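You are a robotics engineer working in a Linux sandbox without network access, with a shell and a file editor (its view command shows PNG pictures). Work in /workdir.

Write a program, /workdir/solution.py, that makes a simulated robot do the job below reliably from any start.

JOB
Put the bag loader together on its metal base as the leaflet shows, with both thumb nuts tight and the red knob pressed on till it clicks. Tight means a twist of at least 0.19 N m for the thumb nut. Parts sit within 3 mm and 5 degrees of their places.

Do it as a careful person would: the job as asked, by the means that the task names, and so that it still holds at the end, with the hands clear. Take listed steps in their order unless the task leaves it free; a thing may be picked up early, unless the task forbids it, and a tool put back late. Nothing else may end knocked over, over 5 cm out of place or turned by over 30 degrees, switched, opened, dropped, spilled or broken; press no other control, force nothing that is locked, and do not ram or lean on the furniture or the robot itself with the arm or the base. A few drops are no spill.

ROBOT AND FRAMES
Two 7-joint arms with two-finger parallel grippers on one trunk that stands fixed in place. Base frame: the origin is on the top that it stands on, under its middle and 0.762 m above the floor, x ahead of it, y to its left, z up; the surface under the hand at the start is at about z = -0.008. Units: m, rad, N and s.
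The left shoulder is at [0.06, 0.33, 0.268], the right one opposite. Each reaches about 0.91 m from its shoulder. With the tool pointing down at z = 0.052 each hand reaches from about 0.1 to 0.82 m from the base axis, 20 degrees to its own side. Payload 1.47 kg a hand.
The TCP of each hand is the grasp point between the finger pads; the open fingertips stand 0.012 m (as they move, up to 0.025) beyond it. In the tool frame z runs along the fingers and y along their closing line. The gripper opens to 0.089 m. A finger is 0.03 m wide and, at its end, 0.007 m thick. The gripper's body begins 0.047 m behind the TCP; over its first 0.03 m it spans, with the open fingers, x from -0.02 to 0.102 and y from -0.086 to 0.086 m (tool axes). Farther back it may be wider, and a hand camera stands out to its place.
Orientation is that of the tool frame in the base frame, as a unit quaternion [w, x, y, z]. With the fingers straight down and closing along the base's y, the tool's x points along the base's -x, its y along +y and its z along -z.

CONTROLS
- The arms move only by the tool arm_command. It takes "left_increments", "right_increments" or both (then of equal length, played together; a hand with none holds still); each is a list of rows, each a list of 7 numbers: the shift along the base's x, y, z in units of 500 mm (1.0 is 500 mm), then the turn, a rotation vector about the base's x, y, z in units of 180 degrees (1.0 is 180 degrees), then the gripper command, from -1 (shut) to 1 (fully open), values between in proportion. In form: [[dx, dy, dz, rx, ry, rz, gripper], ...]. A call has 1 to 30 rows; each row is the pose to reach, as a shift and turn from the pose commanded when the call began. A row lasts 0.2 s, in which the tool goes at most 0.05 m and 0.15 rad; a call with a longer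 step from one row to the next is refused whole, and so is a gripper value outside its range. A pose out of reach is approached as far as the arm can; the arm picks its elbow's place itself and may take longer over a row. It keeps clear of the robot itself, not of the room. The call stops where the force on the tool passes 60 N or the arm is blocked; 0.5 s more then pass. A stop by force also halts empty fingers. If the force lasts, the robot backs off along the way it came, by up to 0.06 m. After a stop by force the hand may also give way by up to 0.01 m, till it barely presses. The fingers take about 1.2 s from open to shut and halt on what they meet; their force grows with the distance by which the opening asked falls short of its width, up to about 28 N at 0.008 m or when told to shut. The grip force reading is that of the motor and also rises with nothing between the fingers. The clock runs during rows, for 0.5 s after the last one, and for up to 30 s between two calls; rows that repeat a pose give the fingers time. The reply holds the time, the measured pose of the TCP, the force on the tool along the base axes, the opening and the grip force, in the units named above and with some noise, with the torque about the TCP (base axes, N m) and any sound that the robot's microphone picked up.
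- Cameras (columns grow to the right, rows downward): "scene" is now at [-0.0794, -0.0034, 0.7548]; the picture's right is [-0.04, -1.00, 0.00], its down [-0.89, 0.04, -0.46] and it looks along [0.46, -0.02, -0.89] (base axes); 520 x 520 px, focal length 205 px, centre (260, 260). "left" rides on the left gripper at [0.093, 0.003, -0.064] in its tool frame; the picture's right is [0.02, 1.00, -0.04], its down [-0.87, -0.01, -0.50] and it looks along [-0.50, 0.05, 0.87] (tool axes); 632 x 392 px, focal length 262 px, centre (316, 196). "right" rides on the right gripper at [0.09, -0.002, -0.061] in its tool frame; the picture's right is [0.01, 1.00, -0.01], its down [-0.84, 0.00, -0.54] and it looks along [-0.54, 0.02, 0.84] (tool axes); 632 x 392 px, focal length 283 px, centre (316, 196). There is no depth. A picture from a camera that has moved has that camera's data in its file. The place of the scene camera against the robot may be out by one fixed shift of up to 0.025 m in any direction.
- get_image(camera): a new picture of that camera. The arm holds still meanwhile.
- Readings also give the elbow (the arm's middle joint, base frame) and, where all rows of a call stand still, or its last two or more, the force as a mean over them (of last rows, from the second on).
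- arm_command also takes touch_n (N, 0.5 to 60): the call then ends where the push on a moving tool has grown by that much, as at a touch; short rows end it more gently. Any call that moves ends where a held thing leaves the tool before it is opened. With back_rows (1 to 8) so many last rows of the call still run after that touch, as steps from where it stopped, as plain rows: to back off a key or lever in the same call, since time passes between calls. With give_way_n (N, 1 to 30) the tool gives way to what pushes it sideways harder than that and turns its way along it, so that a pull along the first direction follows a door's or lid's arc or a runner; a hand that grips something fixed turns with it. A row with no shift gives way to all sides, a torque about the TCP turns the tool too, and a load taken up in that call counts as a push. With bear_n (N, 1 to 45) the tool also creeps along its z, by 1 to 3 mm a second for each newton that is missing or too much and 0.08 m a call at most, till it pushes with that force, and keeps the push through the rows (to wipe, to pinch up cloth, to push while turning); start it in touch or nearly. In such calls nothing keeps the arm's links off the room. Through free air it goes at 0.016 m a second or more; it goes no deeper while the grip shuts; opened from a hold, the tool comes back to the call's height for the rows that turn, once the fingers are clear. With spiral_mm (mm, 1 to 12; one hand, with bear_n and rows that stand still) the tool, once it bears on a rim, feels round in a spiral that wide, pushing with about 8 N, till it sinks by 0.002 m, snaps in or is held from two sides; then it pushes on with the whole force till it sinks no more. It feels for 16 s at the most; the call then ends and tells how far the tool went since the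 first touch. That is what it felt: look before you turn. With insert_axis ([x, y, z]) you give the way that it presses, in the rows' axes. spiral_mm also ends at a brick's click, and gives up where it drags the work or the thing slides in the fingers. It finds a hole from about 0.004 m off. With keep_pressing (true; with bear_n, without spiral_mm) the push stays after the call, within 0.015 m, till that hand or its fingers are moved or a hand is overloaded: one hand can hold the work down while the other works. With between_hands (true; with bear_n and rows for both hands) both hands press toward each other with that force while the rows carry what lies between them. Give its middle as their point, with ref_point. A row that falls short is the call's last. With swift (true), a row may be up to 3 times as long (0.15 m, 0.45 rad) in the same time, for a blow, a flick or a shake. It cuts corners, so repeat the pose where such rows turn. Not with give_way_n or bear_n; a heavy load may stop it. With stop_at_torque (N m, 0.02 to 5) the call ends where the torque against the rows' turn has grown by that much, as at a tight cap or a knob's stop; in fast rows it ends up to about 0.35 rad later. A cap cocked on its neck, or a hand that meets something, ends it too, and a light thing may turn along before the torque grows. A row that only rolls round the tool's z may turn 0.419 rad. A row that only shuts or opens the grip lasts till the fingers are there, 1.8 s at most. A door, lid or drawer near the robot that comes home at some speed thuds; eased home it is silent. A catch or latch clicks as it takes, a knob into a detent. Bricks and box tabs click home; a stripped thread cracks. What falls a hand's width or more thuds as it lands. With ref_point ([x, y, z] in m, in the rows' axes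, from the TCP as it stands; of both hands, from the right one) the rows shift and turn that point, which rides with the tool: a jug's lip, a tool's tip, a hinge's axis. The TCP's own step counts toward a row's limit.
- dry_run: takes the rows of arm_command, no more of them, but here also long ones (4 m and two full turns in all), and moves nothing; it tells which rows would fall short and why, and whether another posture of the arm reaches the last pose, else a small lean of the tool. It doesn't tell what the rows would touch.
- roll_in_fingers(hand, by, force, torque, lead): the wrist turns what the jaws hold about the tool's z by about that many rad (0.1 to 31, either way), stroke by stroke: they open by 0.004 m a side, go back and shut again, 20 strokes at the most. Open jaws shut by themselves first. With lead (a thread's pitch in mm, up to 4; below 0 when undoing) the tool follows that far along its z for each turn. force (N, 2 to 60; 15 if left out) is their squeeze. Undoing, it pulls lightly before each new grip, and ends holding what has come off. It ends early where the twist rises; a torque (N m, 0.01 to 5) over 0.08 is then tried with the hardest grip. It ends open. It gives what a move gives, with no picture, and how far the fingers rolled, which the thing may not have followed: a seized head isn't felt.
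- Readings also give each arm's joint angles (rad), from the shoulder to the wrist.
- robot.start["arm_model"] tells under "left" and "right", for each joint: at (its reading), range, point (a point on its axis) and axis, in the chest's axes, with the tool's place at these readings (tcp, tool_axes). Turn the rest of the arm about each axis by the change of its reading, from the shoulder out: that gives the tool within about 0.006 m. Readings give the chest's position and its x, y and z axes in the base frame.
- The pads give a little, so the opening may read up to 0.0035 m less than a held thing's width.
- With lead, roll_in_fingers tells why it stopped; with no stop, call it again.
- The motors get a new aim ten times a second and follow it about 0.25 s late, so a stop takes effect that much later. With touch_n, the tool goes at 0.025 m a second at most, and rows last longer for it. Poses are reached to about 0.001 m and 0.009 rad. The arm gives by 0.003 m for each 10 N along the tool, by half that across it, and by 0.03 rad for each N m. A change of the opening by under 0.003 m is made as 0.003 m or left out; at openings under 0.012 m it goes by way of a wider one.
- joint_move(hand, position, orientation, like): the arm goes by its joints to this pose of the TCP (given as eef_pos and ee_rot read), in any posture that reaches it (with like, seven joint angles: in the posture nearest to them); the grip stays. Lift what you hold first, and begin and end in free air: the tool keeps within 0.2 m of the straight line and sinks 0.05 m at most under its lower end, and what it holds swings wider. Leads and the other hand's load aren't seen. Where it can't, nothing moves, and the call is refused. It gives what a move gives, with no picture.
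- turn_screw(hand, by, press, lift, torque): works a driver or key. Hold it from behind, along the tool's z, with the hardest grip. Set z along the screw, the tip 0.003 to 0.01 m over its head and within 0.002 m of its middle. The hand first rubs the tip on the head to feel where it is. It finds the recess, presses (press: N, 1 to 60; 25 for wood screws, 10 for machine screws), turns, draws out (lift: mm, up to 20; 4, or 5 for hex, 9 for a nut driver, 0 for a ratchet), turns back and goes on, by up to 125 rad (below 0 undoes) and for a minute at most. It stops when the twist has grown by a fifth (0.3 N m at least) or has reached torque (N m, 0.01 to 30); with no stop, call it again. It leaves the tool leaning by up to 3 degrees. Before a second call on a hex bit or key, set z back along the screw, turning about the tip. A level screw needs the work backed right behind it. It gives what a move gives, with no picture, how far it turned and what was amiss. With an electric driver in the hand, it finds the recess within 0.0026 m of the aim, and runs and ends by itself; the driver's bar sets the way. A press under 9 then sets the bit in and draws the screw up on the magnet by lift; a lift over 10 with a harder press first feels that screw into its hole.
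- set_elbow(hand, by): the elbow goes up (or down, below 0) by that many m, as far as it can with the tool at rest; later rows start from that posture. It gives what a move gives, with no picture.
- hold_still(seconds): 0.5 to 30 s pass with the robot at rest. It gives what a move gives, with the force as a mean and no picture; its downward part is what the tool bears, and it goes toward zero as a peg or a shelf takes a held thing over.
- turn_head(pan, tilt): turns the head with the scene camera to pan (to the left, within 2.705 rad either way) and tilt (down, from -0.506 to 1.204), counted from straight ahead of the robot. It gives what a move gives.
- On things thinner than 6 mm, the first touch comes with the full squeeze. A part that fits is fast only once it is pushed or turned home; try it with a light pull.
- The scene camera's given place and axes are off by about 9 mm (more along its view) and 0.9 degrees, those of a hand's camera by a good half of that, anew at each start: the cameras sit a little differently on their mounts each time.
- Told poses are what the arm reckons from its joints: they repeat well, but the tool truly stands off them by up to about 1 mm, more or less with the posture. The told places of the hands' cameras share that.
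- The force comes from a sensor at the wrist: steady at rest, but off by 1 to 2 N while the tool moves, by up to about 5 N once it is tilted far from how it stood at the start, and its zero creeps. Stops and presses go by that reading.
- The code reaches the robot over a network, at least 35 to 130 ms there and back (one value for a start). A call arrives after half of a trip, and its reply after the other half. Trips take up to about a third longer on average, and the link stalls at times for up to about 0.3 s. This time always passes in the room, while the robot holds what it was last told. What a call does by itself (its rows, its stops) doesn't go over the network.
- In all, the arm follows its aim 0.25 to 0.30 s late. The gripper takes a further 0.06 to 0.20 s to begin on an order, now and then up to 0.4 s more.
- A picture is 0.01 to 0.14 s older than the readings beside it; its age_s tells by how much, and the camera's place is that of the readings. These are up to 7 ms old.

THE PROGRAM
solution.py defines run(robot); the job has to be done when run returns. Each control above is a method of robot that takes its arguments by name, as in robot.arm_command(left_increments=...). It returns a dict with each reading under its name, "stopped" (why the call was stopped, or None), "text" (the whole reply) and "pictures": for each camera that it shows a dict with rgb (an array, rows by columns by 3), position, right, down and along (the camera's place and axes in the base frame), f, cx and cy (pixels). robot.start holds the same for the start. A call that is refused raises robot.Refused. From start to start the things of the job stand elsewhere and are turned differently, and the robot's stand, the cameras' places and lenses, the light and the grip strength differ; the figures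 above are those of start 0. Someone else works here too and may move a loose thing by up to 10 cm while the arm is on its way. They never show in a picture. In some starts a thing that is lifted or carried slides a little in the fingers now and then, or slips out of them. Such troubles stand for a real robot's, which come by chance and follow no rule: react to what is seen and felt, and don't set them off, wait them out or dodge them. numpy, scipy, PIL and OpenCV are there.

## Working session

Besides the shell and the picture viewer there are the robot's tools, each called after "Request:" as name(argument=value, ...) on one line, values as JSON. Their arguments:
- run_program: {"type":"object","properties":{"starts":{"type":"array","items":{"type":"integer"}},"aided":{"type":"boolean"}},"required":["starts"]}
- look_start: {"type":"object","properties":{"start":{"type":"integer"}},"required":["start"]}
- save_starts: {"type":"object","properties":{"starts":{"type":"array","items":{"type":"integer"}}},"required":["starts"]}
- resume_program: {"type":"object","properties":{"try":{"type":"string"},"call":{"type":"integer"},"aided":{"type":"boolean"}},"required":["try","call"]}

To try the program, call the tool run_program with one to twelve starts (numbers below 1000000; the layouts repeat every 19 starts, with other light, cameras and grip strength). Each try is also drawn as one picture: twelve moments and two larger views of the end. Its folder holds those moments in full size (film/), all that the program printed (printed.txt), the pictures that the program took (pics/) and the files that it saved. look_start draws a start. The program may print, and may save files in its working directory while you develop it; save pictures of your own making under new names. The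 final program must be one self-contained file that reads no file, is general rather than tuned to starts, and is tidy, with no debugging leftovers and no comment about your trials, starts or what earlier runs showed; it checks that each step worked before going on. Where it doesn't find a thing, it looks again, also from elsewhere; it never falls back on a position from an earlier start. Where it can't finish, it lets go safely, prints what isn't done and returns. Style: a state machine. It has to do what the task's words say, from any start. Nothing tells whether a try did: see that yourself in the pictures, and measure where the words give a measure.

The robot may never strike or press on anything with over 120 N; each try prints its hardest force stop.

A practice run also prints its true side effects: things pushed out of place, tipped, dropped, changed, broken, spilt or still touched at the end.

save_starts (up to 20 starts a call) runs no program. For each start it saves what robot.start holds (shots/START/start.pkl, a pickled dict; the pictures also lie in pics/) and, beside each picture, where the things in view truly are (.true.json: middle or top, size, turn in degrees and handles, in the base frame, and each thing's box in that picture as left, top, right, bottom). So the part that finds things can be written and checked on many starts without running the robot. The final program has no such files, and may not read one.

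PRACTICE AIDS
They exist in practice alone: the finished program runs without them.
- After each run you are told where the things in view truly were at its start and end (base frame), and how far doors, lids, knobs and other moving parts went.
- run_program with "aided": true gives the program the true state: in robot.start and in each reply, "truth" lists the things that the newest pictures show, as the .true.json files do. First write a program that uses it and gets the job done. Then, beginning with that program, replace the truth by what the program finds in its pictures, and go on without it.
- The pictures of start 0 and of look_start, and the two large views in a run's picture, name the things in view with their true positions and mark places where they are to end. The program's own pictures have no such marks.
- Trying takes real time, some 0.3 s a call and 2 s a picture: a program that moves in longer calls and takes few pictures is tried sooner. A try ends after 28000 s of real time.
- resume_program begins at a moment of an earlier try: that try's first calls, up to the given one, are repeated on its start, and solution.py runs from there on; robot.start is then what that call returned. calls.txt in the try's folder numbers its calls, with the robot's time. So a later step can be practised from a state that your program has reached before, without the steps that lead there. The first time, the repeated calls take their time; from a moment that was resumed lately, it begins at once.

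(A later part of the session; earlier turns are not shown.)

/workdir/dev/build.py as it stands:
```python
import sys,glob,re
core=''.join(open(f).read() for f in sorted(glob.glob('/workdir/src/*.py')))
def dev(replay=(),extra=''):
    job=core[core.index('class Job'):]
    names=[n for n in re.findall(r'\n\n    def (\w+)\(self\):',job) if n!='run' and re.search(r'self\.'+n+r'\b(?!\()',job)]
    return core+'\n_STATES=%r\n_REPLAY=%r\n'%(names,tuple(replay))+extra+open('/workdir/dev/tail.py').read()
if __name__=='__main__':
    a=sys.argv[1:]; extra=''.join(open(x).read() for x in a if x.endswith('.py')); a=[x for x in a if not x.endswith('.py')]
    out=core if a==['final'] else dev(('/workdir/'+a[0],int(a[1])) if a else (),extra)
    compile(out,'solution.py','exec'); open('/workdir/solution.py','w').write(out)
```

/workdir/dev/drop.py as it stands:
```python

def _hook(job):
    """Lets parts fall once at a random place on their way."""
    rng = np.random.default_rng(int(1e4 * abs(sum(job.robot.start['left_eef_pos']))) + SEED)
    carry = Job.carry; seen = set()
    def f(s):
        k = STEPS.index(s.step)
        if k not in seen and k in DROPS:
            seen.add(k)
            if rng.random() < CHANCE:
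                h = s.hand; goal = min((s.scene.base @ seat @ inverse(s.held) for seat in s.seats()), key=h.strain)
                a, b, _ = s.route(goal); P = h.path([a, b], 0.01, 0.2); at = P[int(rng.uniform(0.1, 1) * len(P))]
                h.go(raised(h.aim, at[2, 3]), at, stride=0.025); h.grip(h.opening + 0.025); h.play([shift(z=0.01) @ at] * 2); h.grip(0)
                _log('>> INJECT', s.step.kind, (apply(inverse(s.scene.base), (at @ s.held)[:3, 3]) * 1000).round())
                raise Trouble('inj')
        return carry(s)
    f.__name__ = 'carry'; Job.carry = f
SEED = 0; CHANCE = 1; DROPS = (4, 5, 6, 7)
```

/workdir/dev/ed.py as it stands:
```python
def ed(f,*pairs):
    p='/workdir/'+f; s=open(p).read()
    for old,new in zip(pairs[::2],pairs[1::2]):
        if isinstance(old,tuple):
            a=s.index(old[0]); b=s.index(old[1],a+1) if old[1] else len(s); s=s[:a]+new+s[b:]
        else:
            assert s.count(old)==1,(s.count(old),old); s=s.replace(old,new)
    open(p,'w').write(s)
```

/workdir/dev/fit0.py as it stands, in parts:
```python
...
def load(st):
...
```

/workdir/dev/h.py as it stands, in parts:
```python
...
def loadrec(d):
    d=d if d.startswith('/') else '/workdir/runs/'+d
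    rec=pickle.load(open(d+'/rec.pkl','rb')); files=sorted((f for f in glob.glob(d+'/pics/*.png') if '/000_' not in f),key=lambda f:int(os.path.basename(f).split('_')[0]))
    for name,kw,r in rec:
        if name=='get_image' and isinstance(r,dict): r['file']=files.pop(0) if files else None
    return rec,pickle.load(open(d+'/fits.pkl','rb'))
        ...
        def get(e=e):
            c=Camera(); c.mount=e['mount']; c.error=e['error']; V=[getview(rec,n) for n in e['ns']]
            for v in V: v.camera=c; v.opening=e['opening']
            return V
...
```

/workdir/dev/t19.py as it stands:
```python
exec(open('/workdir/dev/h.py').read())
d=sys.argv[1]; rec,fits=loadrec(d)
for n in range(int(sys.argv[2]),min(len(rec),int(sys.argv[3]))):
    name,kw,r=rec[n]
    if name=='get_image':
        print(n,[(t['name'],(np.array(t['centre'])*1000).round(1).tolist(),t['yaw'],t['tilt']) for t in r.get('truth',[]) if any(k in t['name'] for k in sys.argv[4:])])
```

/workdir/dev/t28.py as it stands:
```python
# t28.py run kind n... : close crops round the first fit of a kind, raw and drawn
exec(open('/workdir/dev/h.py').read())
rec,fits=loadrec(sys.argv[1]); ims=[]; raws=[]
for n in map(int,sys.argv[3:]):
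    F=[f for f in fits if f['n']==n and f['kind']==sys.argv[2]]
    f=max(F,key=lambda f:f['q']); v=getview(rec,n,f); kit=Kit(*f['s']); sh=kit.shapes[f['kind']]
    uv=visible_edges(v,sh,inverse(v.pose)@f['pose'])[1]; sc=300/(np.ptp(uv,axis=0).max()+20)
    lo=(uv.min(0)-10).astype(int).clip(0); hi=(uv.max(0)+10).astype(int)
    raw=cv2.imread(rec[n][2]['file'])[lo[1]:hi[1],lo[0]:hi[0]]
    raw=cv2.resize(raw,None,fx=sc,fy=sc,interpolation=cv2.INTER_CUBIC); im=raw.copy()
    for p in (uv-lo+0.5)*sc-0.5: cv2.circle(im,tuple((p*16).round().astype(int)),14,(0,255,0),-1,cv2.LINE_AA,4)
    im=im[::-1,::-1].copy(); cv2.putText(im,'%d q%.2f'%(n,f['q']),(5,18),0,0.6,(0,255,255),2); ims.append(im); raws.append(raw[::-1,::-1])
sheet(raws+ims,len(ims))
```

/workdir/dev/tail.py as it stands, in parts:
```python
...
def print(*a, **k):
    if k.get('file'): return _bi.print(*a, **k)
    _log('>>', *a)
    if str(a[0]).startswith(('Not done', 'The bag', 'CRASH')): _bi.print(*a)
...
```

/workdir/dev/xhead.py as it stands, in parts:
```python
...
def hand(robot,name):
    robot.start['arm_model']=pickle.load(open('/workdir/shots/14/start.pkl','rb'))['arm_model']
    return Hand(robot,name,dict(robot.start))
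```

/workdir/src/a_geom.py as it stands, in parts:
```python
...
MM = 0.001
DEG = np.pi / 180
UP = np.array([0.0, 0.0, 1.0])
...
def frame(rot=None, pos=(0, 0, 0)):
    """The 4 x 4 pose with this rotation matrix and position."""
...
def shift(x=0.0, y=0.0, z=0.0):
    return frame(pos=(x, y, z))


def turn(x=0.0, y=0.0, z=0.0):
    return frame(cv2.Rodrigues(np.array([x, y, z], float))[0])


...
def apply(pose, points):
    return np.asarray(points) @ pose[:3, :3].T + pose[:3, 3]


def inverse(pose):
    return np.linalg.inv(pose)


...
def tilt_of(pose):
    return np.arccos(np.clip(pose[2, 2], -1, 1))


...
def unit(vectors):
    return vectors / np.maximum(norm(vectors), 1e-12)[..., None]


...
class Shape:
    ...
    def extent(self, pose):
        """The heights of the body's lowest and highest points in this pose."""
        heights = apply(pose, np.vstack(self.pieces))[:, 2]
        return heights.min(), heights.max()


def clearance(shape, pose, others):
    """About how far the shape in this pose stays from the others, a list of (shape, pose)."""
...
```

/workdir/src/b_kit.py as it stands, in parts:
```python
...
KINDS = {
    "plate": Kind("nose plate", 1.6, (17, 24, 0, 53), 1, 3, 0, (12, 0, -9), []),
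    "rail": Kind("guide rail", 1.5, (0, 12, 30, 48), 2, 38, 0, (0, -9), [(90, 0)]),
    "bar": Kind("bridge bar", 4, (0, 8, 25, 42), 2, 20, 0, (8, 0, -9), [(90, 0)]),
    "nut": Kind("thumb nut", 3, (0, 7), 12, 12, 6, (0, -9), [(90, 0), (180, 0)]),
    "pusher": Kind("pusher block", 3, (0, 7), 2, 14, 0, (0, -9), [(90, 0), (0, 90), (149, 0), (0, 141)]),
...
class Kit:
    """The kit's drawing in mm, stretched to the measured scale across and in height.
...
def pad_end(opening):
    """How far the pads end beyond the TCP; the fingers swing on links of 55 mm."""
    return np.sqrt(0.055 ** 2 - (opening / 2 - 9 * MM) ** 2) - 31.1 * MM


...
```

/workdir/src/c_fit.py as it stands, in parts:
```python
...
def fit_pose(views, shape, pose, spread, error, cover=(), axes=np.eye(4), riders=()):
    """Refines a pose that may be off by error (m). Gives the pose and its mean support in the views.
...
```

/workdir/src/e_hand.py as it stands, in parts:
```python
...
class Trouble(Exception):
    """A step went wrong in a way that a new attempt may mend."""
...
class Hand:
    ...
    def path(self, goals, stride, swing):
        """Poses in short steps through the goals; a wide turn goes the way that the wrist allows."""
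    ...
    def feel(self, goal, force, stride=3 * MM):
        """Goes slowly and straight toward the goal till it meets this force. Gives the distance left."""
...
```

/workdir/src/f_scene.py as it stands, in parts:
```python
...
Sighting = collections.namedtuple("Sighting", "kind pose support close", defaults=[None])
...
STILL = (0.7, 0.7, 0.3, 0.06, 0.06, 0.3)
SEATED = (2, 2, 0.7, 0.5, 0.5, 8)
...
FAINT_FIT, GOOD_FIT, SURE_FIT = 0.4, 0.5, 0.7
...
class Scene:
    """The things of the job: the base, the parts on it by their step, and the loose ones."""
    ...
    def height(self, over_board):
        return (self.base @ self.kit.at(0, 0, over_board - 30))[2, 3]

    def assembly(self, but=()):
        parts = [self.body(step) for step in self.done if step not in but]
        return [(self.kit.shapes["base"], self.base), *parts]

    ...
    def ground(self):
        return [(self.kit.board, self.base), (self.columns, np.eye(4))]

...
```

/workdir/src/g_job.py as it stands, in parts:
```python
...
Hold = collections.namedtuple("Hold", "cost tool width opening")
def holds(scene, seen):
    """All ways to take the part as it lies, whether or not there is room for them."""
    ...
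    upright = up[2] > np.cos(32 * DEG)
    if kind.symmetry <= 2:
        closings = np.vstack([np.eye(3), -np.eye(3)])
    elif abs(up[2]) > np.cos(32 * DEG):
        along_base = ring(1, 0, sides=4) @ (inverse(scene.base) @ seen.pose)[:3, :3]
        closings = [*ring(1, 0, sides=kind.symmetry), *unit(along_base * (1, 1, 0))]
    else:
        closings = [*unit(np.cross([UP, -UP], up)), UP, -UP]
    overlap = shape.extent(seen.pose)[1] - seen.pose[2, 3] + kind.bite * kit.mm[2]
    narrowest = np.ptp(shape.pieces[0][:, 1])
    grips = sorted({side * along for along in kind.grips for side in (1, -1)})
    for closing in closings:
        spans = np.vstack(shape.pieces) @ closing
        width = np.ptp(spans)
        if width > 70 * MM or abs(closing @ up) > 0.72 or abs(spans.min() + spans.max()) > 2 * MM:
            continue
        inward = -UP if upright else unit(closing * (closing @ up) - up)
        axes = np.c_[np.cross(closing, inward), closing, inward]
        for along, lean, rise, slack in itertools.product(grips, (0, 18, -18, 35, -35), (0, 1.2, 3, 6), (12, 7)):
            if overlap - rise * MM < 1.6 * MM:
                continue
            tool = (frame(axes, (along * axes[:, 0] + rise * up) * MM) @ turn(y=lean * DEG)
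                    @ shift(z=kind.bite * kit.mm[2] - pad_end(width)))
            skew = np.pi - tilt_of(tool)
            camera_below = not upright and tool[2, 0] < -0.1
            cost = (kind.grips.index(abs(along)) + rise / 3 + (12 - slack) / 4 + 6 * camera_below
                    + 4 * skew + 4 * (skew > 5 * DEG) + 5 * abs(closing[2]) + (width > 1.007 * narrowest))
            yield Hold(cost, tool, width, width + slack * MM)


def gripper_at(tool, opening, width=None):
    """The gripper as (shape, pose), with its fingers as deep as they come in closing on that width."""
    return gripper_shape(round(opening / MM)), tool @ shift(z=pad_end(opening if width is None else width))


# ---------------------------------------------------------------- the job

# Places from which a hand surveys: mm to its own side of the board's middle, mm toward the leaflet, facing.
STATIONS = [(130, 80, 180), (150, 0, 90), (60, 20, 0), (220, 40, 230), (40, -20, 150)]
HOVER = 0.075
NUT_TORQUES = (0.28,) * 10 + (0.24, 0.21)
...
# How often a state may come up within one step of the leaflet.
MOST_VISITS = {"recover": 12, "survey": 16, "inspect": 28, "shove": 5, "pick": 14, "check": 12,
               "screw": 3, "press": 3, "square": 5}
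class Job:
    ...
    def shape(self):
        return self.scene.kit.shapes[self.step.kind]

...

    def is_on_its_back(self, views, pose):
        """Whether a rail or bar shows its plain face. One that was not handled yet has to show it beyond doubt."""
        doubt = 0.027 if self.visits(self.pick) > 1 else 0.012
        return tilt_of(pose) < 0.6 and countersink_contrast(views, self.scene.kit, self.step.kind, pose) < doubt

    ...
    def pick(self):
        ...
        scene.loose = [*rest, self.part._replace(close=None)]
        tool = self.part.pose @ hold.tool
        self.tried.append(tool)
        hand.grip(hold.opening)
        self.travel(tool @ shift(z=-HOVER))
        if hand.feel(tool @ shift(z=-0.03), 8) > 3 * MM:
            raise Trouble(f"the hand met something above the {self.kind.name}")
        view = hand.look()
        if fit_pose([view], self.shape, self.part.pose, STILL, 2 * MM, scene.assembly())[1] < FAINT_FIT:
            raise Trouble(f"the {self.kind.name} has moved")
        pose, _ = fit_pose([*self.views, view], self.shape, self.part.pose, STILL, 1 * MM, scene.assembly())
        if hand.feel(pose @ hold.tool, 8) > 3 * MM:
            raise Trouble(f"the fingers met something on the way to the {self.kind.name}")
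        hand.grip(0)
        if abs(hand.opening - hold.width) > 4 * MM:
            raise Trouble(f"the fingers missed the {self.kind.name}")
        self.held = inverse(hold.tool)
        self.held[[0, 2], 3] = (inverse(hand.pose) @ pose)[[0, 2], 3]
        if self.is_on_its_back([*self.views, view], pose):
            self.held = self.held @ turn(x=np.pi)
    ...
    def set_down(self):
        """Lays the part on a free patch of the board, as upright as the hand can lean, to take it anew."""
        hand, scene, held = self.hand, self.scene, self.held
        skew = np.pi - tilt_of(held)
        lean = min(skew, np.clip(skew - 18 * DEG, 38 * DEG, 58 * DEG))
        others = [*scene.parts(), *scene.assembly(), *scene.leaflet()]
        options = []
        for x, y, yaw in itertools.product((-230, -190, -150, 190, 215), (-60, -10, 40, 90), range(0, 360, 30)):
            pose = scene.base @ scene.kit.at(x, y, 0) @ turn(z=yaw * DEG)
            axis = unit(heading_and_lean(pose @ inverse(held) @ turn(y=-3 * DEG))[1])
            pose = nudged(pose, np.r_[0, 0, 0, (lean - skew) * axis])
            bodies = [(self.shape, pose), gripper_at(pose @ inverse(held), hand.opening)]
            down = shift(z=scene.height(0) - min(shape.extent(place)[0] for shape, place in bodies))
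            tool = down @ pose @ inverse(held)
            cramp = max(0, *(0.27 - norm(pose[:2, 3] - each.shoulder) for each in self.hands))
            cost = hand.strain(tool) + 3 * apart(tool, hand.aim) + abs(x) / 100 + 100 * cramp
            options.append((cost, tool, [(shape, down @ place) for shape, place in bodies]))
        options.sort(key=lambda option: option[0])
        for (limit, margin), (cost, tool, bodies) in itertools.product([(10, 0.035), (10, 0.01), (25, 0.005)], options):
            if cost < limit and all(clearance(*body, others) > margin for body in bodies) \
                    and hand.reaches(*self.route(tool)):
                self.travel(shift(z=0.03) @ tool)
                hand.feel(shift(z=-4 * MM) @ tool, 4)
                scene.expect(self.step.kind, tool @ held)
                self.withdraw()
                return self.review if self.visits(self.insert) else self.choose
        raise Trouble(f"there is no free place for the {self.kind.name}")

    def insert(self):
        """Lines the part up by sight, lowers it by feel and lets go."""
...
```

Request:
run_program(starts=[50,51,52,53,54,55], aided=true)

```text
start 50: the program ran to its end; ended at 1473 s after 868 calls; force stops 0; side effects: none; picture: runs/031_start50/film.png
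truly, at the start (base frame, m): nose plate middle [0.432, 0.054, 0.015], turned -72.0 degrees; guide rail middle [0.24, 0.183, 0.011], turned -77.0 degrees; guide rail middle [0.354, 0.292, 0.011], turned 145.0 degrees; bridge bar middle [0.261, -0.046, 0.014], turned -102.0 degrees; pusher block middle [0.323, -0.119, 0.017], turned -4.0 degrees; thumb nut middle [0.427, -0.177, 0.01], turned -49.0 degrees; thumb nut middle [0.196, -0.183, 0.003], turned -68.0 degrees; pusher knob middle [0.398, -0.136, 0.014], turned 127.0 degrees; loader base middle [0.308, 0.052, 0.032], turned -99.0 degrees; bag loader kitting board middle [0.337, 0.066, 0.005], turned -99.0 degrees; bag loader leaflet middle [0.589, 0.047, 0.108], turned -99.0 degrees
truly, at the end (base frame, m): nose plate middle [0.311, 0.073, 0.03], turned -98.0 degrees; guide rail middle [0.342, 0.047, 0.036], turned -98.0 degrees; guide rail middle [0.274, 0.056, 0.036], turned 82.0 degrees; bridge bar middle [0.313, 0.082, 0.047], turned -99.0 degrees; pusher block middle [0.304, 0.026, 0.046], turned -99.0 degrees; thumb nut middle [0.278, 0.088, 0.057], turned -110.0 degrees; thumb nut middle [0.347, 0.078, 0.057], turned -106.0 degrees; pusher knob middle [0.304, 0.026, 0.061], turned -63.0 degrees; loader base middle [0.308, 0.052, 0.032], turned -98.0 degrees; bag loader kitting board middle [0.337, 0.066, 0.005], turned -99.0 degrees
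The bag loader is put together.

start 51: the program ran to its end; ended at 1612 s after 856 calls; force stops 0; side effects: none; picture: runs/031_start51/film.png
truly, at the start (base frame, m): nose plate middle [0.368, -0.014, 0.011], turned 88.0 degrees; guide rail middle [0.338, 0.215, 0.007], turned 175.0 degrees; guide rail middle [0.217, 0.149, 0.007], turned 69.0 degrees; bridge bar middle [0.195, -0.106, 0.009], turned -133.0 degrees; pusher block middle [0.352, -0.132, 0.013], turned -68.0 degrees; thumb nut middle [0.33, -0.247, 0.006], turned -64.0 degrees; thumb nut middle [0.252, 0.106, 0.006], turned -144.0 degrees; pusher knob middle [0.259, -0.153, 0.01], turned 99.0 degrees; bag loader leaflet middle [0.504, -0.104, 0.098], turned -103.0 degrees; bag loader kitting board middle [0.27, 0.006, 0.001], turned -102.0 degrees; loader base middle [0.24, -0.006, 0.028], turned -102.0 degrees
truly, at the end (base frame, m): nose plate middle [0.245, 0.016, 0.026], turned -102.0 degrees; guide rail middle [0.205, 0.003, 0.032], turned 78.0 degrees; guide rail middle [0.275, -0.014, 0.032], turned 77.0 degrees; bridge bar middle [0.247, 0.026, 0.042], turned -103.0 degrees; pusher block middle [0.234, -0.03, 0.041], turned 78.0 degrees; thumb nut middle [0.212, 0.033, 0.052], turned -35.0 degrees; thumb nut middle [0.282, 0.018, 0.052], turned -2.0 degrees; pusher knob middle [0.234, -0.03, 0.057], turned 99.0 degrees; bag loader leaflet middle [0.504, -0.104, 0.098], turned -103.0 degrees
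The bag loader is put together.

start 52: the program ran to its end; ended at 1674 s after 956 calls; force stops 0; side effects: none; picture: runs/031_start52/film.png
truly, at the start (base frame, m): nose plate middle [0.409, -0.066, 0.013], turned -104.0 degrees; guide rail middle [0.189, 0.034, 0.009], turned -99.0 degrees; guide rail middle [0.356, 0.152, 0.009], turned -9.0 degrees; bridge bar middle [0.267, -0.193, 0.011], turned 96.0 degrees; pusher block middle [0.317, 0.057, 0.015], turned 92.0 degrees; thumb nut middle [0.268, -0.344, 0.0], turned -118.0 degrees; thumb nut middle [0.38, -0.2, 0.008], turned -136.0 degrees; pusher knob middle [0.26, -0.236, 0.012], turned -178.0 degrees; bag loader leaflet middle [0.574, -0.057, 0.104], turned -91.0 degrees; loader base middle [0.284, -0.083, 0.031], turned -91.0 degrees; bag loader kitting board middle [0.312, -0.065, 0.002], turned -91.0 degrees
truly, at the end (base frame, m): nose plate middle [0.283, -0.06, 0.029], turned -90.0 degrees; guide rail middle [0.32, -0.084, 0.035], turned -91.0 degrees; guide rail middle [0.247, -0.082, 0.035], turned -90.0 degrees; bridge bar middle [0.284, -0.05, 0.046], turned 89.0 degrees; pusher block middle [0.283, -0.11, 0.045], turned 90.0 degrees; thumb nut middle [0.247, -0.049, 0.057], turned -145.0 degrees; thumb nut middle [0.32, -0.05, 0.057], turned 45.0 degrees; pusher knob middle [0.283, -0.11, 0.061], turned 92.0 degrees; loader base middle [0.283, -0.083, 0.031], turned -91.0 degrees; bag loader kitting board middle [0.312, -0.065, 0.002], turned -91.0 degrees
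The bag loader is put together.

start 53: the program ran to its end; ended at 1223 s after 689 calls; force stops 0; side effects: none; picture: runs/031_start53/film.png
truly, at the start (base frame, m): nose plate middle [0.339, -0.003, 0.019], turned -78.0 degrees; guide rail middle [0.209, 0.249, 0.014], turned 157.0 degrees; guide rail middle [0.177, 0.078, 0.014], turned 6.0 degrees; bridge bar middle [0.182, -0.112, 0.017], turned 83.0 degrees; pusher block middle [0.285, -0.138, 0.022], turned -58.0 degrees; thumb nut middle [0.354, -0.208, 0.013], turned -133.0 degrees; thumb nut middle [0.356, -0.109, 0.013], turned -28.0 degrees; pusher knob middle [0.116, -0.033, 0.018], turned -99.0 degrees; bag loader leaflet middle [0.496, -0.016, 0.126], turned -93.0 degrees; bag loader kitting board middle [0.244, -0.003, 0.007], turned -93.0 degrees; loader base middle [0.215, -0.02, 0.039], turned -93.0 degrees
truly, at the end (base frame, m): nose plate middle [0.216, 0.004, 0.037], turned -93.0 degrees; guide rail middle [0.178, -0.017, 0.044], turned -93.0 degrees; guide rail middle [0.251, -0.021, 0.044], turned 87.0 degrees; bridge bar middle [0.217, 0.014, 0.057], turned 87.0 degrees; pusher block middle [0.213, -0.047, 0.056], turned 87.0 degrees; thumb nut middle [0.18, 0.015, 0.07], turned 153.0 degrees; thumb nut middle [0.253, 0.011, 0.07], turned 94.0 degrees; pusher knob middle [0.213, -0.047, 0.075], turned -124.0 degrees
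The bag loader is put together.

start 54: the program ran to its end; ended at 1090 s after 663 calls; force stops 0; side effects: none; picture: runs/031_start54/film.png
truly, at the start (base frame, m): nose plate middle [0.423, -0.049, 0.012], turned 96.0 degrees; guide rail middle [0.251, 0.18, 0.008], turned 114.0 degrees; guide rail middle [0.182, 0.076, 0.006], turned -44.0 degrees; bridge bar middle [0.238, -0.169, 0.01], turned 107.0 degrees; pusher block middle [0.406, 0.119, 0.014], turned -16.0 degrees; thumb nut middle [0.336, -0.196, 0.007], turned 40.0 degrees; thumb nut middle [0.166, -0.105, 0.007], turned -106.0 degrees; pusher knob middle [0.16, -0.162, 0.011], turned -160.0 degrees; bag loader leaflet middle [0.573, -0.087, 0.106], turned -101.0 degrees; loader base middle [0.291, -0.051, 0.03], turned -101.0 degrees; bag loader kitting board middle [0.323, -0.037, 0.001], turned -101.0 degrees
truly, at the end (base frame, m): nose plate middle [0.297, -0.027, 0.028], turned -101.0 degrees; guide rail middle [0.329, -0.059, 0.034], turned 79.0 degrees; guide rail middle [0.255, -0.043, 0.034], turned -102.0 degrees; bridge bar middle [0.298, -0.018, 0.046], turned 79.0 degrees; pusher block middle [0.406, 0.119, 0.014], turned -16.0 degrees; thumb nut middle [0.334, -0.026, 0.057], turned 53.0 degrees; thumb nut middle [0.306, -0.06, 0.037], turned -179.0 degrees; pusher knob middle [0.16, -0.162, 0.011], turned -160.0 degrees; loader base middle [0.292, -0.051, 0.03], turned -101.0 degrees
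Not done: thumb nut, pusher block, red knob

start 55: the program ran to its end; ended at 1747 s after 914 calls; force stops 0; side effects: none; picture: runs/031_start55/film.png
truly, at the start (base frame, m): nose plate middle [0.371, -0.034, 0.022], turned 103.0 degrees; guide rail middle [0.133, 0.121, 0.017], turned -139.0 degrees; guide rail middle [0.227, 0.187, 0.017], turned -6.0 degrees; bridge bar middle [0.243, -0.191, 0.02], turned 67.0 degrees; pusher block middle [0.323, -0.168, 0.025], turned 45.0 degrees; thumb nut middle [0.171, -0.347, 0.007], turned 152.0 degrees; thumb nut middle [0.268, 0.034, 0.016], turned -138.0 degrees; pusher knob middle [0.362, -0.244, 0.021], turned -31.0 degrees; bag loader leaflet middle [0.52, -0.015, 0.137], turned -84.0 degrees; loader base middle [0.244, -0.072, 0.043], turned -83.0 degrees; bag loader kitting board middle [0.269, -0.05, 0.009], turned -83.0 degrees
truly, at the end (base frame, m): nose plate middle [0.242, -0.049, 0.041], turned -83.0 degrees; guide rail middle [0.208, -0.076, 0.048], turned -83.0 degrees; guide rail middle [0.28, -0.068, 0.048], turned 97.0 degrees; bridge bar middle [0.239, -0.04, 0.062], turned 97.0 degrees; pusher block middle [0.249, -0.097, 0.06], turned 97.0 degrees; thumb nut middle [0.204, -0.044, 0.074], turned 133.0 degrees; thumb nut middle [0.276, -0.035, 0.074], turned 62.0 degrees; pusher knob middle [0.249, -0.097, 0.08], turned -47.0 degrees; loader base middle [0.244, -0.072, 0.043], turned -83.0 degrees
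The bag loader is put together.
```

```bash
cd /workdir && python3 dev/sum.py 031; sed -n '/INJECT nut/,$p' runs/031_start54/log.txt | sed -n '/== choose 5/,$p' | grep -E "see nut|INJECT|bear_n|touch_n': [36]|== shove" | cut -c1-150 | tail -22; python3 dev/t19.py 031_start54 400 663 "thumb nut" | cut -c1-200 | awk 'NR%4==1' | tail -7
```

```text
031_start50 n867 cpu178  0FCSCSipcnk 1ipcnk 2ipcnk 3ipcnk 4ipRVipcnkWk 5ipRVipcnkWk 6ipRViiGViiiiipcHDiipcnk 7ipRViipcDipcnkPk 8END | 284:stopped (left hand): DROP; 395:inj; 497:inj; 741:inj; JUDGE 1 1 1 1 1 1 1 2
031_start51 n855 cpu194  0FCSCSipcnk 1ipcnk 2ipcnk 3ipcnk 4ipRVipcHDipcHDipcHDipcHDipcHDipcHDipcHDipcnkWk 5iSipRVikWk 6ipRVipcnk 7ipRVipcnkPk 8END | 297:inj; 612:inj; 707:inj; 780:inj; JUDGE 1 2 1 1 1 1 1 1
031_start52 n955 cpu206  0FCSCSipcnk 1ipcnk 2ipcnk 3ipcnk 4ipRVikWk 5ipRVipRRVipRVipRVipcHDipRipcHDipcnkWk 6ipRViGVikRVpcnk 7ipRViipcHDipcDipcnkPkQVQV 8END | 279:inj; 362:inj; 393:fingers missed thumb nut; 394:DROP; 511:thumb nut has moved; 654:inj; 703:pusher block does not sit in its place; 768:inj; JUDGE 1 1 1 1 1 1 1 1
031_start53 n688 cpu91  0FCSCSipcnk 1ipcnk 2ipcnk 3ipcnk 4ipRVipcHDipcHDipcnkWk 5ipRVipcnkWk 6ipRVipcnk 7ipRVipcnkPk 8END | 263:inj; 428:inj; 530:inj; 613:inj; JUDGE 0 0 1 0 1 1 2 2
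031_start54 n662 cpu219  0FCSCSipcnk 1ipRipcnk 2ipcnk 3ipcnk 4ipRViipcnkWk 5SSSipRVipRRVipRRVipRRVipRVipRRVipRRVipEND | 139:DROP; 315:inj; 452:inj; 480:fingers missed thumb nut; 481:DROP; 509:DROP; 538:DROP; 565:fingers met something on way to thumb nut; 594:fingers missed thumb nut; 595:DROP; 625:DROP; JUDGE 1 1 1 1 1 69![ 39.  53. -20.]!a180 231![-215.   79.  -30.]!a5 161![ 108. -108.  -51.]
031_start55 n913 cpu373  0FCSCSipcnk 1ipcnk 2ipcnk 3ipcnk 4ipRVipcnkWk 5ipRipRipRipRipRipRipRipRipRipRipRiSipRipcHDipcnkWk 6ipRVipcHDipcnk 7ipRipcnkPk 8END | 274:inj; 377:thumb nut has moved; 579:inj; 744:inj; 845:inj; JUDGE 1 1 1 1 1 1 2 2
   see nut q0.79 [281.9 -48.6  38.3] yaw -0.1 tilt 10.4; q0.41 [442.8 -14.   11.6] yaw 173.7 tilt 90.0
   see nut q0.73 [281.8 -49.2  37.8] yaw 1.8 tilt 2.7
446 t700  l n6 d[ 0.   0.  14.9] {'touch_n': 6} p [288.8 -61.3  77.9] F [-0.1, -0.1, -0.6] w25.6 g28 q7 0.1 
>> INJECT nut [ -7. -17.  57.]
   see nut q0.73 [303.5 -60.5  37.1] yaw -4.5 tilt 178.0
   see nut q0.67 [305.3 -58.9  37.1] yaw -4.3 tilt 179.1
   see nut q0.70 [305.8 -59.5  37.2] yaw -1.3 tilt 178.8
   see nut q0.67 [305.5 -60.5  37.2] yaw 6.4 tilt 179.0
   see nut q0.66 [305.4 -60.3  37.2] yaw 3.3 tilt 178.6
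   see nut q0.70 [305.8 -61.5  37.1] yaw -16.3 tilt 178.8
   see nut q0.64 [305.5 -60.4  37.4] yaw -9.3 tilt 178.9
506 [('thumb nut', [334.0, -26.0, 57.0], 52.0, 0), ('thumb nut', [306.0, -59.0, 37.0], 160.0, 180)]
529 [('thumb nut', [334.0, -26.0, 57.0], 53.0, 0), ('thumb nut', [306.0, -60.0, 37.0], 164.0, 180)]
555 [('thumb nut', [334.0, -26.0, 57.0], 53.0, 0), ('thumb nut', [306.0, -61.0, 37.0], 170.0, 180)]
576 [('thumb nut', [334.0, -26.0, 57.0], 53.0, 0), ('thumb nut', [306.0, -61.0, 37.0], 170.0, 180)]
603 [('thumb nut', [334.0, -26.0, 57.0], 53.0, 0), ('thumb nut', [306.0, -62.0, 37.0], 180.0, 180)]
622 [('thumb nut', [334.0, -26.0, 57.0], 53.0, 0), ('thumb nut', [306.0, -62.0, 37.0], 180.0, 180)]
644 [('thumb nut', [334.0, -26.0, 57.0], 53.0, 0), ('thumb nut', [306.0, -61.0, 37.0], -179.0, 180)]
```

```bash
cd /workdir && grep -E "^(47[89]|48[01]) " runs/031_start54/log.txt | cut -c1-140; grep -E "^(39[1-4]) " runs/031_start52/log.txt | cut -c1-140; grep Trouble runs/031_start52/log.txt | cut -c1-70 | sed -n 3,7p; echo; sed -n '/== choose 5/,$p' runs/031_start55/log.txt | grep -E "(see|fit) nut" | cut -c1-62 | head -8;  python3 dev/t19.py 031_start55 370 378 "thumb nut" | cut -c1-200 | tail -1; echo; python3 - <<'EOF'
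exec(open('/workdir/dev/h.py').read())
rec,fits=loadrec('031_start51')
for n in range(300,520):
    name,kw,r=rec[n]
    if name=='arm_command' and kw.get('touch_n') in (4,):
        h='left' if 'left_increments' in kw else 'right'; q=r[h+'_ee_rot']; R=Rotation.from_quat([*q[1:],q[0]]).as_matrix()
        print(n,'set',h,(np.array(r[h+'_eef_pos'])*1000).round(),'axes z',R[2].round(2),'w%.1f'%(r[h+'_gripper_width']*1000),bool(r['stopped']),end=' ')
        m=next(m for m in range(n,999) if rec[m][0]=='get_image'); p=next(m for m in range(n,0,-1) if rec[m][0]=='get_image')
        print([[( (np.array(t['centre'])*1000).round().tolist(),t['tilt']) for t in rec[k][2]['truth'] if t['name']=='thumb nut' and t['tilt']>5] for k in (p,m)])
EOF
sed -n '/== choose 4/,/== choose 5/p' runs/031_start51/log.txt | grep "see nut" | cut -c1-62; python3 dev/t28.py 031_start55 nut $(grep -E "^3[67][0-9] img" runs/031_start55/log.txt | tail -3 | cut -d' ' -f1)
```

```text
478 img left
479 t756  l n11 d[ 15.3   8.  -24.5] {'touch_n': 8} p [286.9 -69.4  60.5] F [0.0, 0.3, 0.2] w32.4 g0 q7 -0.8 
480 t758  l n2 d[0. 0. 0.]  p [285.6 -70.7  62. ] F [-2.1, 0.2, 3.5] w0.0 g22 q7 -0.8 
481 t758  l n3 d[-10.2  -5.4  16.4]  p [276.1 -74.3  76.8] F [0.0, 0.2, 0.0] w0.0 g23 q7 -0.9 stopped in row 3 (left hand): the held thing l
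391 img right
392 t665  r n12 d[ -0.4  17.1 -25. ] {'touch_n': 8} p [ 278.  -173.    31.9] F [0.5, 0.2, -0.3] w38.5 g0 q7 0.7 
393 t667  r n2 d[0. 0. 0.]  p [ 278.6 -173.6   34.2] F [-0.6, -2.8, 8.0] w0.0 g22 q7 0.7 
394 t668  r n3 d[  0.3 -11.5  16.4]  p [ 278.1 -183.8   48.8] F [0.9, 0.2, -0.2] w0.0 g20 q7 0.8 stopped in row 3 (right hand): the held thi
>> Trouble: the fingers missed the thumb nut
>> Trouble: stopped in row 3 (right hand): the held thing left the too
>> Trouble: the fingers missed the thumb nut
>> Trouble: the fingers missed the thumb nut
>> Trouble: the thumb nut has moved

   see nut q0.73 [ 168.5 -347.3    5.4] yaw -4.6 tilt 0.0
   fit nut q0.36 [ 169.3 -346.5    5.3] yaw -4.6 tilt 0.0 d [ 
   see nut q0.71 [ 168.6 -347.     5.4] yaw -5.8 tilt 0.0
   fit nut q0.33 [ 169.6 -346.4    5.2] yaw -5.8 tilt 0.0 d [ 
   see nut q0.72 [ 168.3 -346.9    5.3] yaw -5.4 tilt 0.0
   fit nut q0.30 [ 169.  -346.3    5.1] yaw -5.4 tilt 0.0 d [ 
   see nut q0.71 [ 168.6 -346.9    5.4] yaw -6.4 tilt 0.0
   fit nut q0.35 [ 169.4 -346.4    5.2] yaw -6.4 tilt 0.0 d [ 
377 [('thumb nut', [171.0, -347.0, 7.0], 152.0, 0), ('thumb nut', [276.0, -35.0, 74.0], 61.0, 0)]

330 set right [206. 171.  25.] axes z [ 0.85  0.   -0.53] w25.1 True [[([270.0, 126.0, 6.0], 180)], [([234.0, 180.0, 6.0], 180)]]
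357 set right [207. 172.  26.] axes z [ 0.85  0.   -0.53] w25.5 True [[([234.0, 180.0, 6.0], 180)], [([236.0, 182.0, 6.0], 180)]]
384 set right [206. 172.  26.] axes z [ 0.85  0.   -0.53] w25.5 True [[([236.0, 182.0, 6.0], 180)], [([236.0, 179.0, 6.0], 180)]]
411 set right [206. 171.  26.] axes z [ 0.85 -0.   -0.53] w24.7 True [[([236.0, 179.0, 6.0], 180)], [([233.0, 179.0, 6.0], 180)]]
439 set right [207. 172.  26.] axes z [ 0.85  0.   -0.53] w24.7 True [[([233.0, 179.0, 6.0], 180)], [([235.0, 180.0, 6.0], 180)]]
467 set right [203. 170.  26.] axes z [ 0.85  0.   -0.53] w25.1 True [[([235.0, 180.0, 6.0], 180)], [([219.0, 176.0, 12.0], 90)]]
493 set right [207. 172.  27.] axes z [ 0.81  0.   -0.59] w24.7 True [[([219.0, 176.0, 12.0], 90)], []]
   see nut q0.66 [252.6 105.6   5.8] yaw 3.7 tilt 0.0
   see nut q0.74 [270.3 126.3   5.8] yaw -6.9 tilt 180.0
   see nut q0.70 [234.  180.    5.8] yaw -2.1 tilt 180.0
   see nut q0.69 [235.9 182.2   5.9] yaw 3.5 tilt 180.0
   see nut q0.70 [235.8 179.1   5.8] yaw -5.9 tilt 180.0
   see nut q0.73 [233.5 178.9   5.8] yaw -9.4 tilt 180.0
   see nut q0.74 [235.7 180.4   5.6] yaw -8.6 tilt 180.0
   see nut q0.44 [219.1 176.5  11.5] yaw 107.4 tilt 90.0; q0.4
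   see nut q0.69 [221.5 175.8   5.8] yaw -1.7 tilt 0.0
```

View /workdir/view/a.jpg

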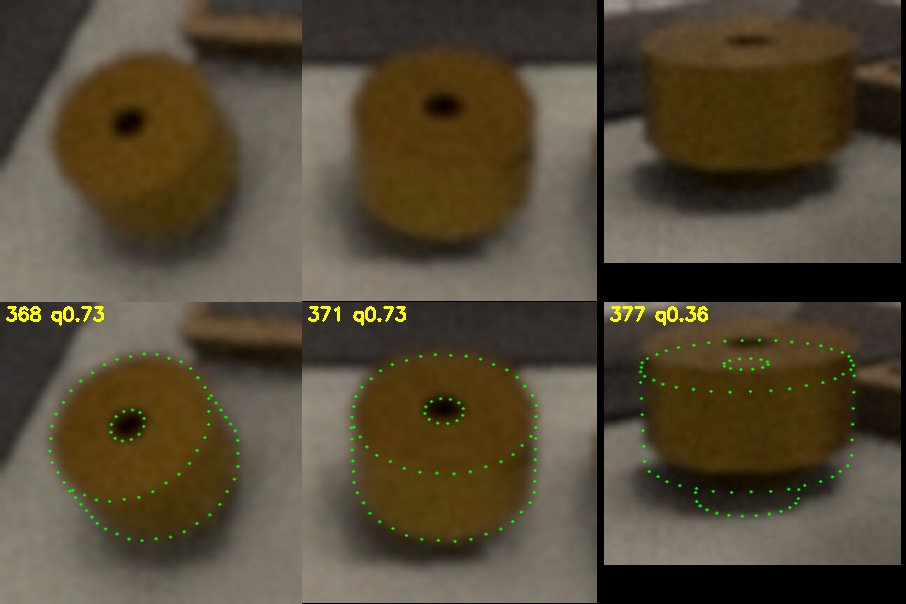

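```bash
cd /workdir && python3 - <<'EOF'
import json,glob,numpy as np
R=[]
for f in glob.glob('/workdir/shots/*/pics/000_scene.true.json'):
    T=json.load(open(f))['things']; b=[t for t in T if t['name']=='loader base']
    if not b: continue
    sz=b[0]['size'][2]/.068; z=b[0]['foot_top_z'][0]
    R+=[(t['foot_top_z'][0]-z)/sz*1000 for t in T if t['name']in('thumb nut','pusher knob') and t['tilt']<2 and t['foot_top_z'][0]<z-.004]
print(np.sort(R).round(1),np.mean(R))
EOF
cat > /tmp/e7.py <<'EOF'
import sys; sys.path.insert(0,'/workdir/dev')
from ed import ed
ed('src/g_job.py',('    overlap = shape.extent(seen.pose)','def gripper_at'),'''    narrowest = np.ptp(shape.pieces[0][:, 1])
    grips = sorted({side * along for along in kind.grips for side in (1, -1)})
    for closing in closings:
        spans = np.vstack(shape.pieces) @ closing
        width = np.ptp(spans)
        if width > 70 * MM or abs(closing @ up) > 0.72 or abs(spans.min() + spans.max()) > 2 * MM:
            continue
        outermost = abs(shape.points @ closing)
        flanks = shape.points[outermost > outermost.max() - 0.3 * MM]
        inward = -UP if upright else unit(closing * (closing @ up) - up)
        axes = np.c_[np.cross(closing, inward), closing, inward]
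        for along, lean, rise in itertools.product(grips, (0, 18, -18, 35, -30), (0, 1.2, 3, 6)):
            tool = (frame(axes, (along * axes[:, 0] + rise * up) * MM) @ turn(y=lean * DEG)
                    @ shift(z=kind.bite * kit.mm[2] - pad_end(width)))
            overlap, skew = pad_overlap(apply(inverse(tool), flanks), width) / MM, np.pi - tilt_of(tool)
            camera_below = not upright and tool[2, 0] < -0.1
            cost = (kind.grips.index(abs(along)) + rise / 3 + max(0, 4 - overlap) + 6 * camera_below
                    + (4 if upright else 12) * skew + 4 * (skew > 5 * DEG) - 8 * (not upright) * tilt_of(seen.pose)
                    + 5 * abs(closing[2]) + (width > 1.007 * narrowest))
            if overlap > 1.6:
                yield Hold(cost, tool, width, width + 12 * MM)
                yield Hold(cost + 1.25, tool, width, width + 7 * MM)


def pad_overlap(flanks, width):
    """How far the pads reach over most of the upper edge of a part's flanks, given as points in the tool frame."""
    depths = pad_end(width) - flanks[abs(flanks[:, 0]) < 14 * MM, 2]
    return np.percentile(depths, 75) if len(depths) > 5 else 0.0


''',('''        if fit_pose([view], self.shape, self.part.pose, STILL''','''        if hand.feel(pose @ hold.tool'''),
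'''        pose = self.confirm(view)
''','''    def is_on_its_back(''','''    def confirm(self, view):
        """The chosen part's pose, refined by one more view, which has to show it still there."""
        pose, cover = self.part.pose, self.scene.assembly()
        for spread, error, enough in (STILL, 2 * MM, FAINT_FIT), (SEATED, 6 * MM, GOOD_FIT):
            if fit_pose([view], self.shape, pose, spread, error, cover)[1] > enough:
                return fit_pose([*self.views, view], self.shape, pose, spread, error / 2, cover)[0]
        raise Trouble(f"the {self.kind.name} has moved")

    def is_on_its_back(''','38 * DEG, 58 * DEG)','38 * DEG, 65 * DEG)',
'"recover": 12, "survey": 16, "inspect": 28, "shove": 5, "pick": 14, "check": 12','"recover": 20, "survey": 16, "inspect": 36, "shove": 8, "pick": 20, "check": 12')
ed('src/b_kit.py','"thumb nut", 3, (0, 7),','"thumb nut", 3, (0, 7, 10),')
EOF
python3 /tmp/e7.py; python3 dev/lint.py
cat > dev/t39.py <<'EOF'
exec(open('/workdir/dev/h.py').read())
for s in ((.9,.83),(1.05,1.08)):
  sc=Scene([(5,5)]); sc.kit=Kit(*s)
  for kind in KINDS:
   for fall in [(0,0)]+KINDS[kind].falls:
    P=turn(*np.multiply(fall,DEG)); P=shift(-.2,0,sc.height(0)-sc.kit.shapes[kind].extent(P)[0])@P
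    seen=Sighting(kind,P,1); out=[]; t=time.time(); H=sorted(holds(sc,seen),key=lambda h:h.cost); t=time.time()-t
    for h in H:
        T=P@h.tool; r=clearance(*gripper_at(T,h.opening,h.width),sc.ground())
        if r>-MM:
            x='c%.1f lean%.0f w%.0f %s r%.1f'%(h.cost,np.arcsin(T[2,0])/DEG,h.width/MM,((inverse(h.tool)[[0,2],3]-(0,pad_end(h.width)))/MM).round(),r/MM)
            if not any(o[:12]==x[:12] for o in out): out.append(x)
        if len(out)>1: break
    print(kind,fall,len(H),' | '.join(out))
EOF
python3 dev/t39.py
```

```text
[-9.6 -9.5 -9.4 -9.4 -9.3 -9.3 -9.1 -8.6] -9.283576953931455
plate (0, 0) 314 c2.6 lean0 w50 [17. -0.] r0.1 | c3.6 lean0 w50 [24. -0.] r0.1
rail (0, 0) 544 c0.0 lean0 w16 [-0. -1.] r4.8 | c0.4 lean0 w16 [-0. -0.] r6.0
rail (90, 0) 544 c15.3 lean0 w15 [ 0. -1.] r5.5 | c15.3 lean18 w15 [ 0. -1.] r0.6
bar (0, 0) 424 c0.4 lean0 w22 [-0. -2.] r-0.2 | c1.4 lean0 w22 [-0. -0.] r1.6
bar (90, 0) 560 c15.3 lean0 w7 [ 0. -3.] r6.1 | c15.3 lean18 w7 [ 0. -3.] r1.4
nut (0, 0) 2688 c0.0 lean0 w24 [ 0. -2.] r2.8 | c0.4 lean0 w24 [ 0. -1.] r4.0
nut (90, 0) 532 c4.0 lean-30 w24 [ 0. -2.] r0.8 | c4.4 lean-30 w24 [ 1. -1.] r2.0
nut (180, 0) 1536 c14.2 lean-18 w24 [ 7. -4.] r-0.8 | c14.3 lean-30 w24 [12. -2.] r1.3
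pusher (0, 0) 388 c0.0 lean0 w27 [-0. -2.] r1.1 | c0.4 lean0 w27 [-0. -1.] r2.3
pusher (90, 0) 236 c5.0 lean-30 w50 [ 0. -2.] r2.1 | c5.4 lean-30 w50 [ 1. -1.] r3.3
pusher (0, 90) 220 c4.0 lean-30 w27 [ 0. -2.] r13.8 | c4.4 lean-30 w27 [ 1. -1.] r14.9
pusher (149, 0) 452 c9.1 lean-30 w50 [-0. -2.] r8.6 | c9.5 lean-30 w50 [ 1. -1.] r9.8
pusher (0, 141) 432 c7.6 lean-30 w27 [ 0. -2.] r8.4 | c8.0 lean-30 w27 [ 1. -1.] r9.6
knob (0, 0) 1728 c0.0 lean0 w23 [ 0. -2.] r7.7 | c0.4 lean0 w23 [ 0. -0.] r8.9
knob (73, 0) 350 c2.8 lean-30 w23 [ 0. -2.] r0.5 | c3.2 lean-30 w23 [ 1. -1.] r1.7
knob (90, 0) 296 c4.0 lean-30 w23 [ 0. -2.] r1.0 | c4.5 lean-30 w23 [ 1. -1.] r2.2
knob (180, 0) 256 c11.3 lean-30 w23 [ 6. -5.] r0.1 | c12.5 lean-30 w23 [ 6. -5.] r0.1
plate (0, 0) 326 c0.1 lean0 w59 [17. -2.] r-1.0 | c1.1 lean0 w59 [24. -2.] r-1.0
rail (0, 0) 560 c0.0 lean0 w19 [-0. -2.] r6.7 | c0.4 lean0 w19 [-0. -0.] r7.9
rail (90, 0) 560 c16.3 lean0 w19 [ 0. -2.] r6.4 | c16.3 lean18 w19 [ 0. -2.] r1.6
bar (0, 0) 560 c0.4 lean0 w25 [-0. -3.] r-0.2 | c1.0 lean0 w25 [-0. -1.] r1.6
bar (90, 0) 560 c15.3 lean0 w9 [ 0. -4.] r6.9 | c15.3 lean18 w9 [ 0. -4.] r2.2
nut (0, 0) 2976 c0.0 lean0 w28 [ 0. -3.] r4.0 | c0.4 lean0 w28 [ 0. -2.] r5.2
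nut (90, 0) 646 c4.0 lean-30 w28 [ 0. -3.] r2.2 | c4.4 lean-30 w28 [ 1. -2.] r3.4
nut (180, 0) 2016 c12.3 lean-30 w28 [ 8. -4.] r-0.4 | c12.8 lean-18 w28 [ 0. -3.] r-0.7
pusher (0, 0) 480 c0.0 lean0 w32 [-0. -3.] r1.8 | c0.4 lean0 w32 [-0. -2.] r3.0
pusher (90, 0) 240 c5.0 lean-30 w59 [ 0. -3.] r3.7 | c5.4 lean-30 w59 [ 1. -2.] r4.9
pusher (0, 90) 240 c4.0 lean-30 w32 [ 0. -3.] r17.4 | c4.4 lean-30 w32 [ 1. -2.] r18.6
pusher (149, 0) 468 c9.1 lean-30 w59 [-0. -3.] r13.8 | c9.5 lean-30 w59 [ 1. -2.] r15.0
pusher (0, 141) 464 c7.6 lean-30 w32 [ 0. -3.] r11.8 | c8.0 lean-30 w32 [ 1. -2.] r13.0
knob (0, 0) 1856 c0.0 lean0 w27 [ 0. -2.] r10.5 | c0.4 lean0 w27 [ 0. -1.] r11.7
knob (73, 0) 386 c2.8 lean-30 w27 [ 0. -2.] r1.9 | c3.2 lean-30 w27 [ 1. -1.] r3.1
knob (90, 0) 350 c4.0 lean-30 w27 [ 0. -2.] r2.5 | c4.4 lean-30 w27 [ 1. -1.] r3.7
knob (180, 0) 272 c11.3 lean-30 w27 [ 6. -6.] r3.0 | c12.5 lean-30 w27 [ 7. -5.] r4.2
```

```bash
cd /workdir && cat > /tmp/e8.py <<'EOF'
import sys; sys.path.insert(0,'/workdir/dev')
from ed import ed
ed('src/g_job.py',('            camera_below = ','            if overlap > 1.6'),'''            cost = (kind.grips.index(abs(along)) + rise / 3 + max(0, 4 - overlap)
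                    + 4 * skew + 4 * (skew > 5 * DEG) + 5 * abs(closing[2]) + (width > 1.007 * narrowest))
            if not upright:
                # A lean toward the part's top, with the camera on that side, helps to stand it up again.
                cost += 8 * (skew - tilt_of(seen.pose)) + 6 * (tool[2, 0] < -0.1)
''')
EOF
python3 /tmp/e8.py; python3 dev/lint.py; python3 dev/build.py dev/drop.py; cp -r src old/src_032
```

```text
(no output)
```

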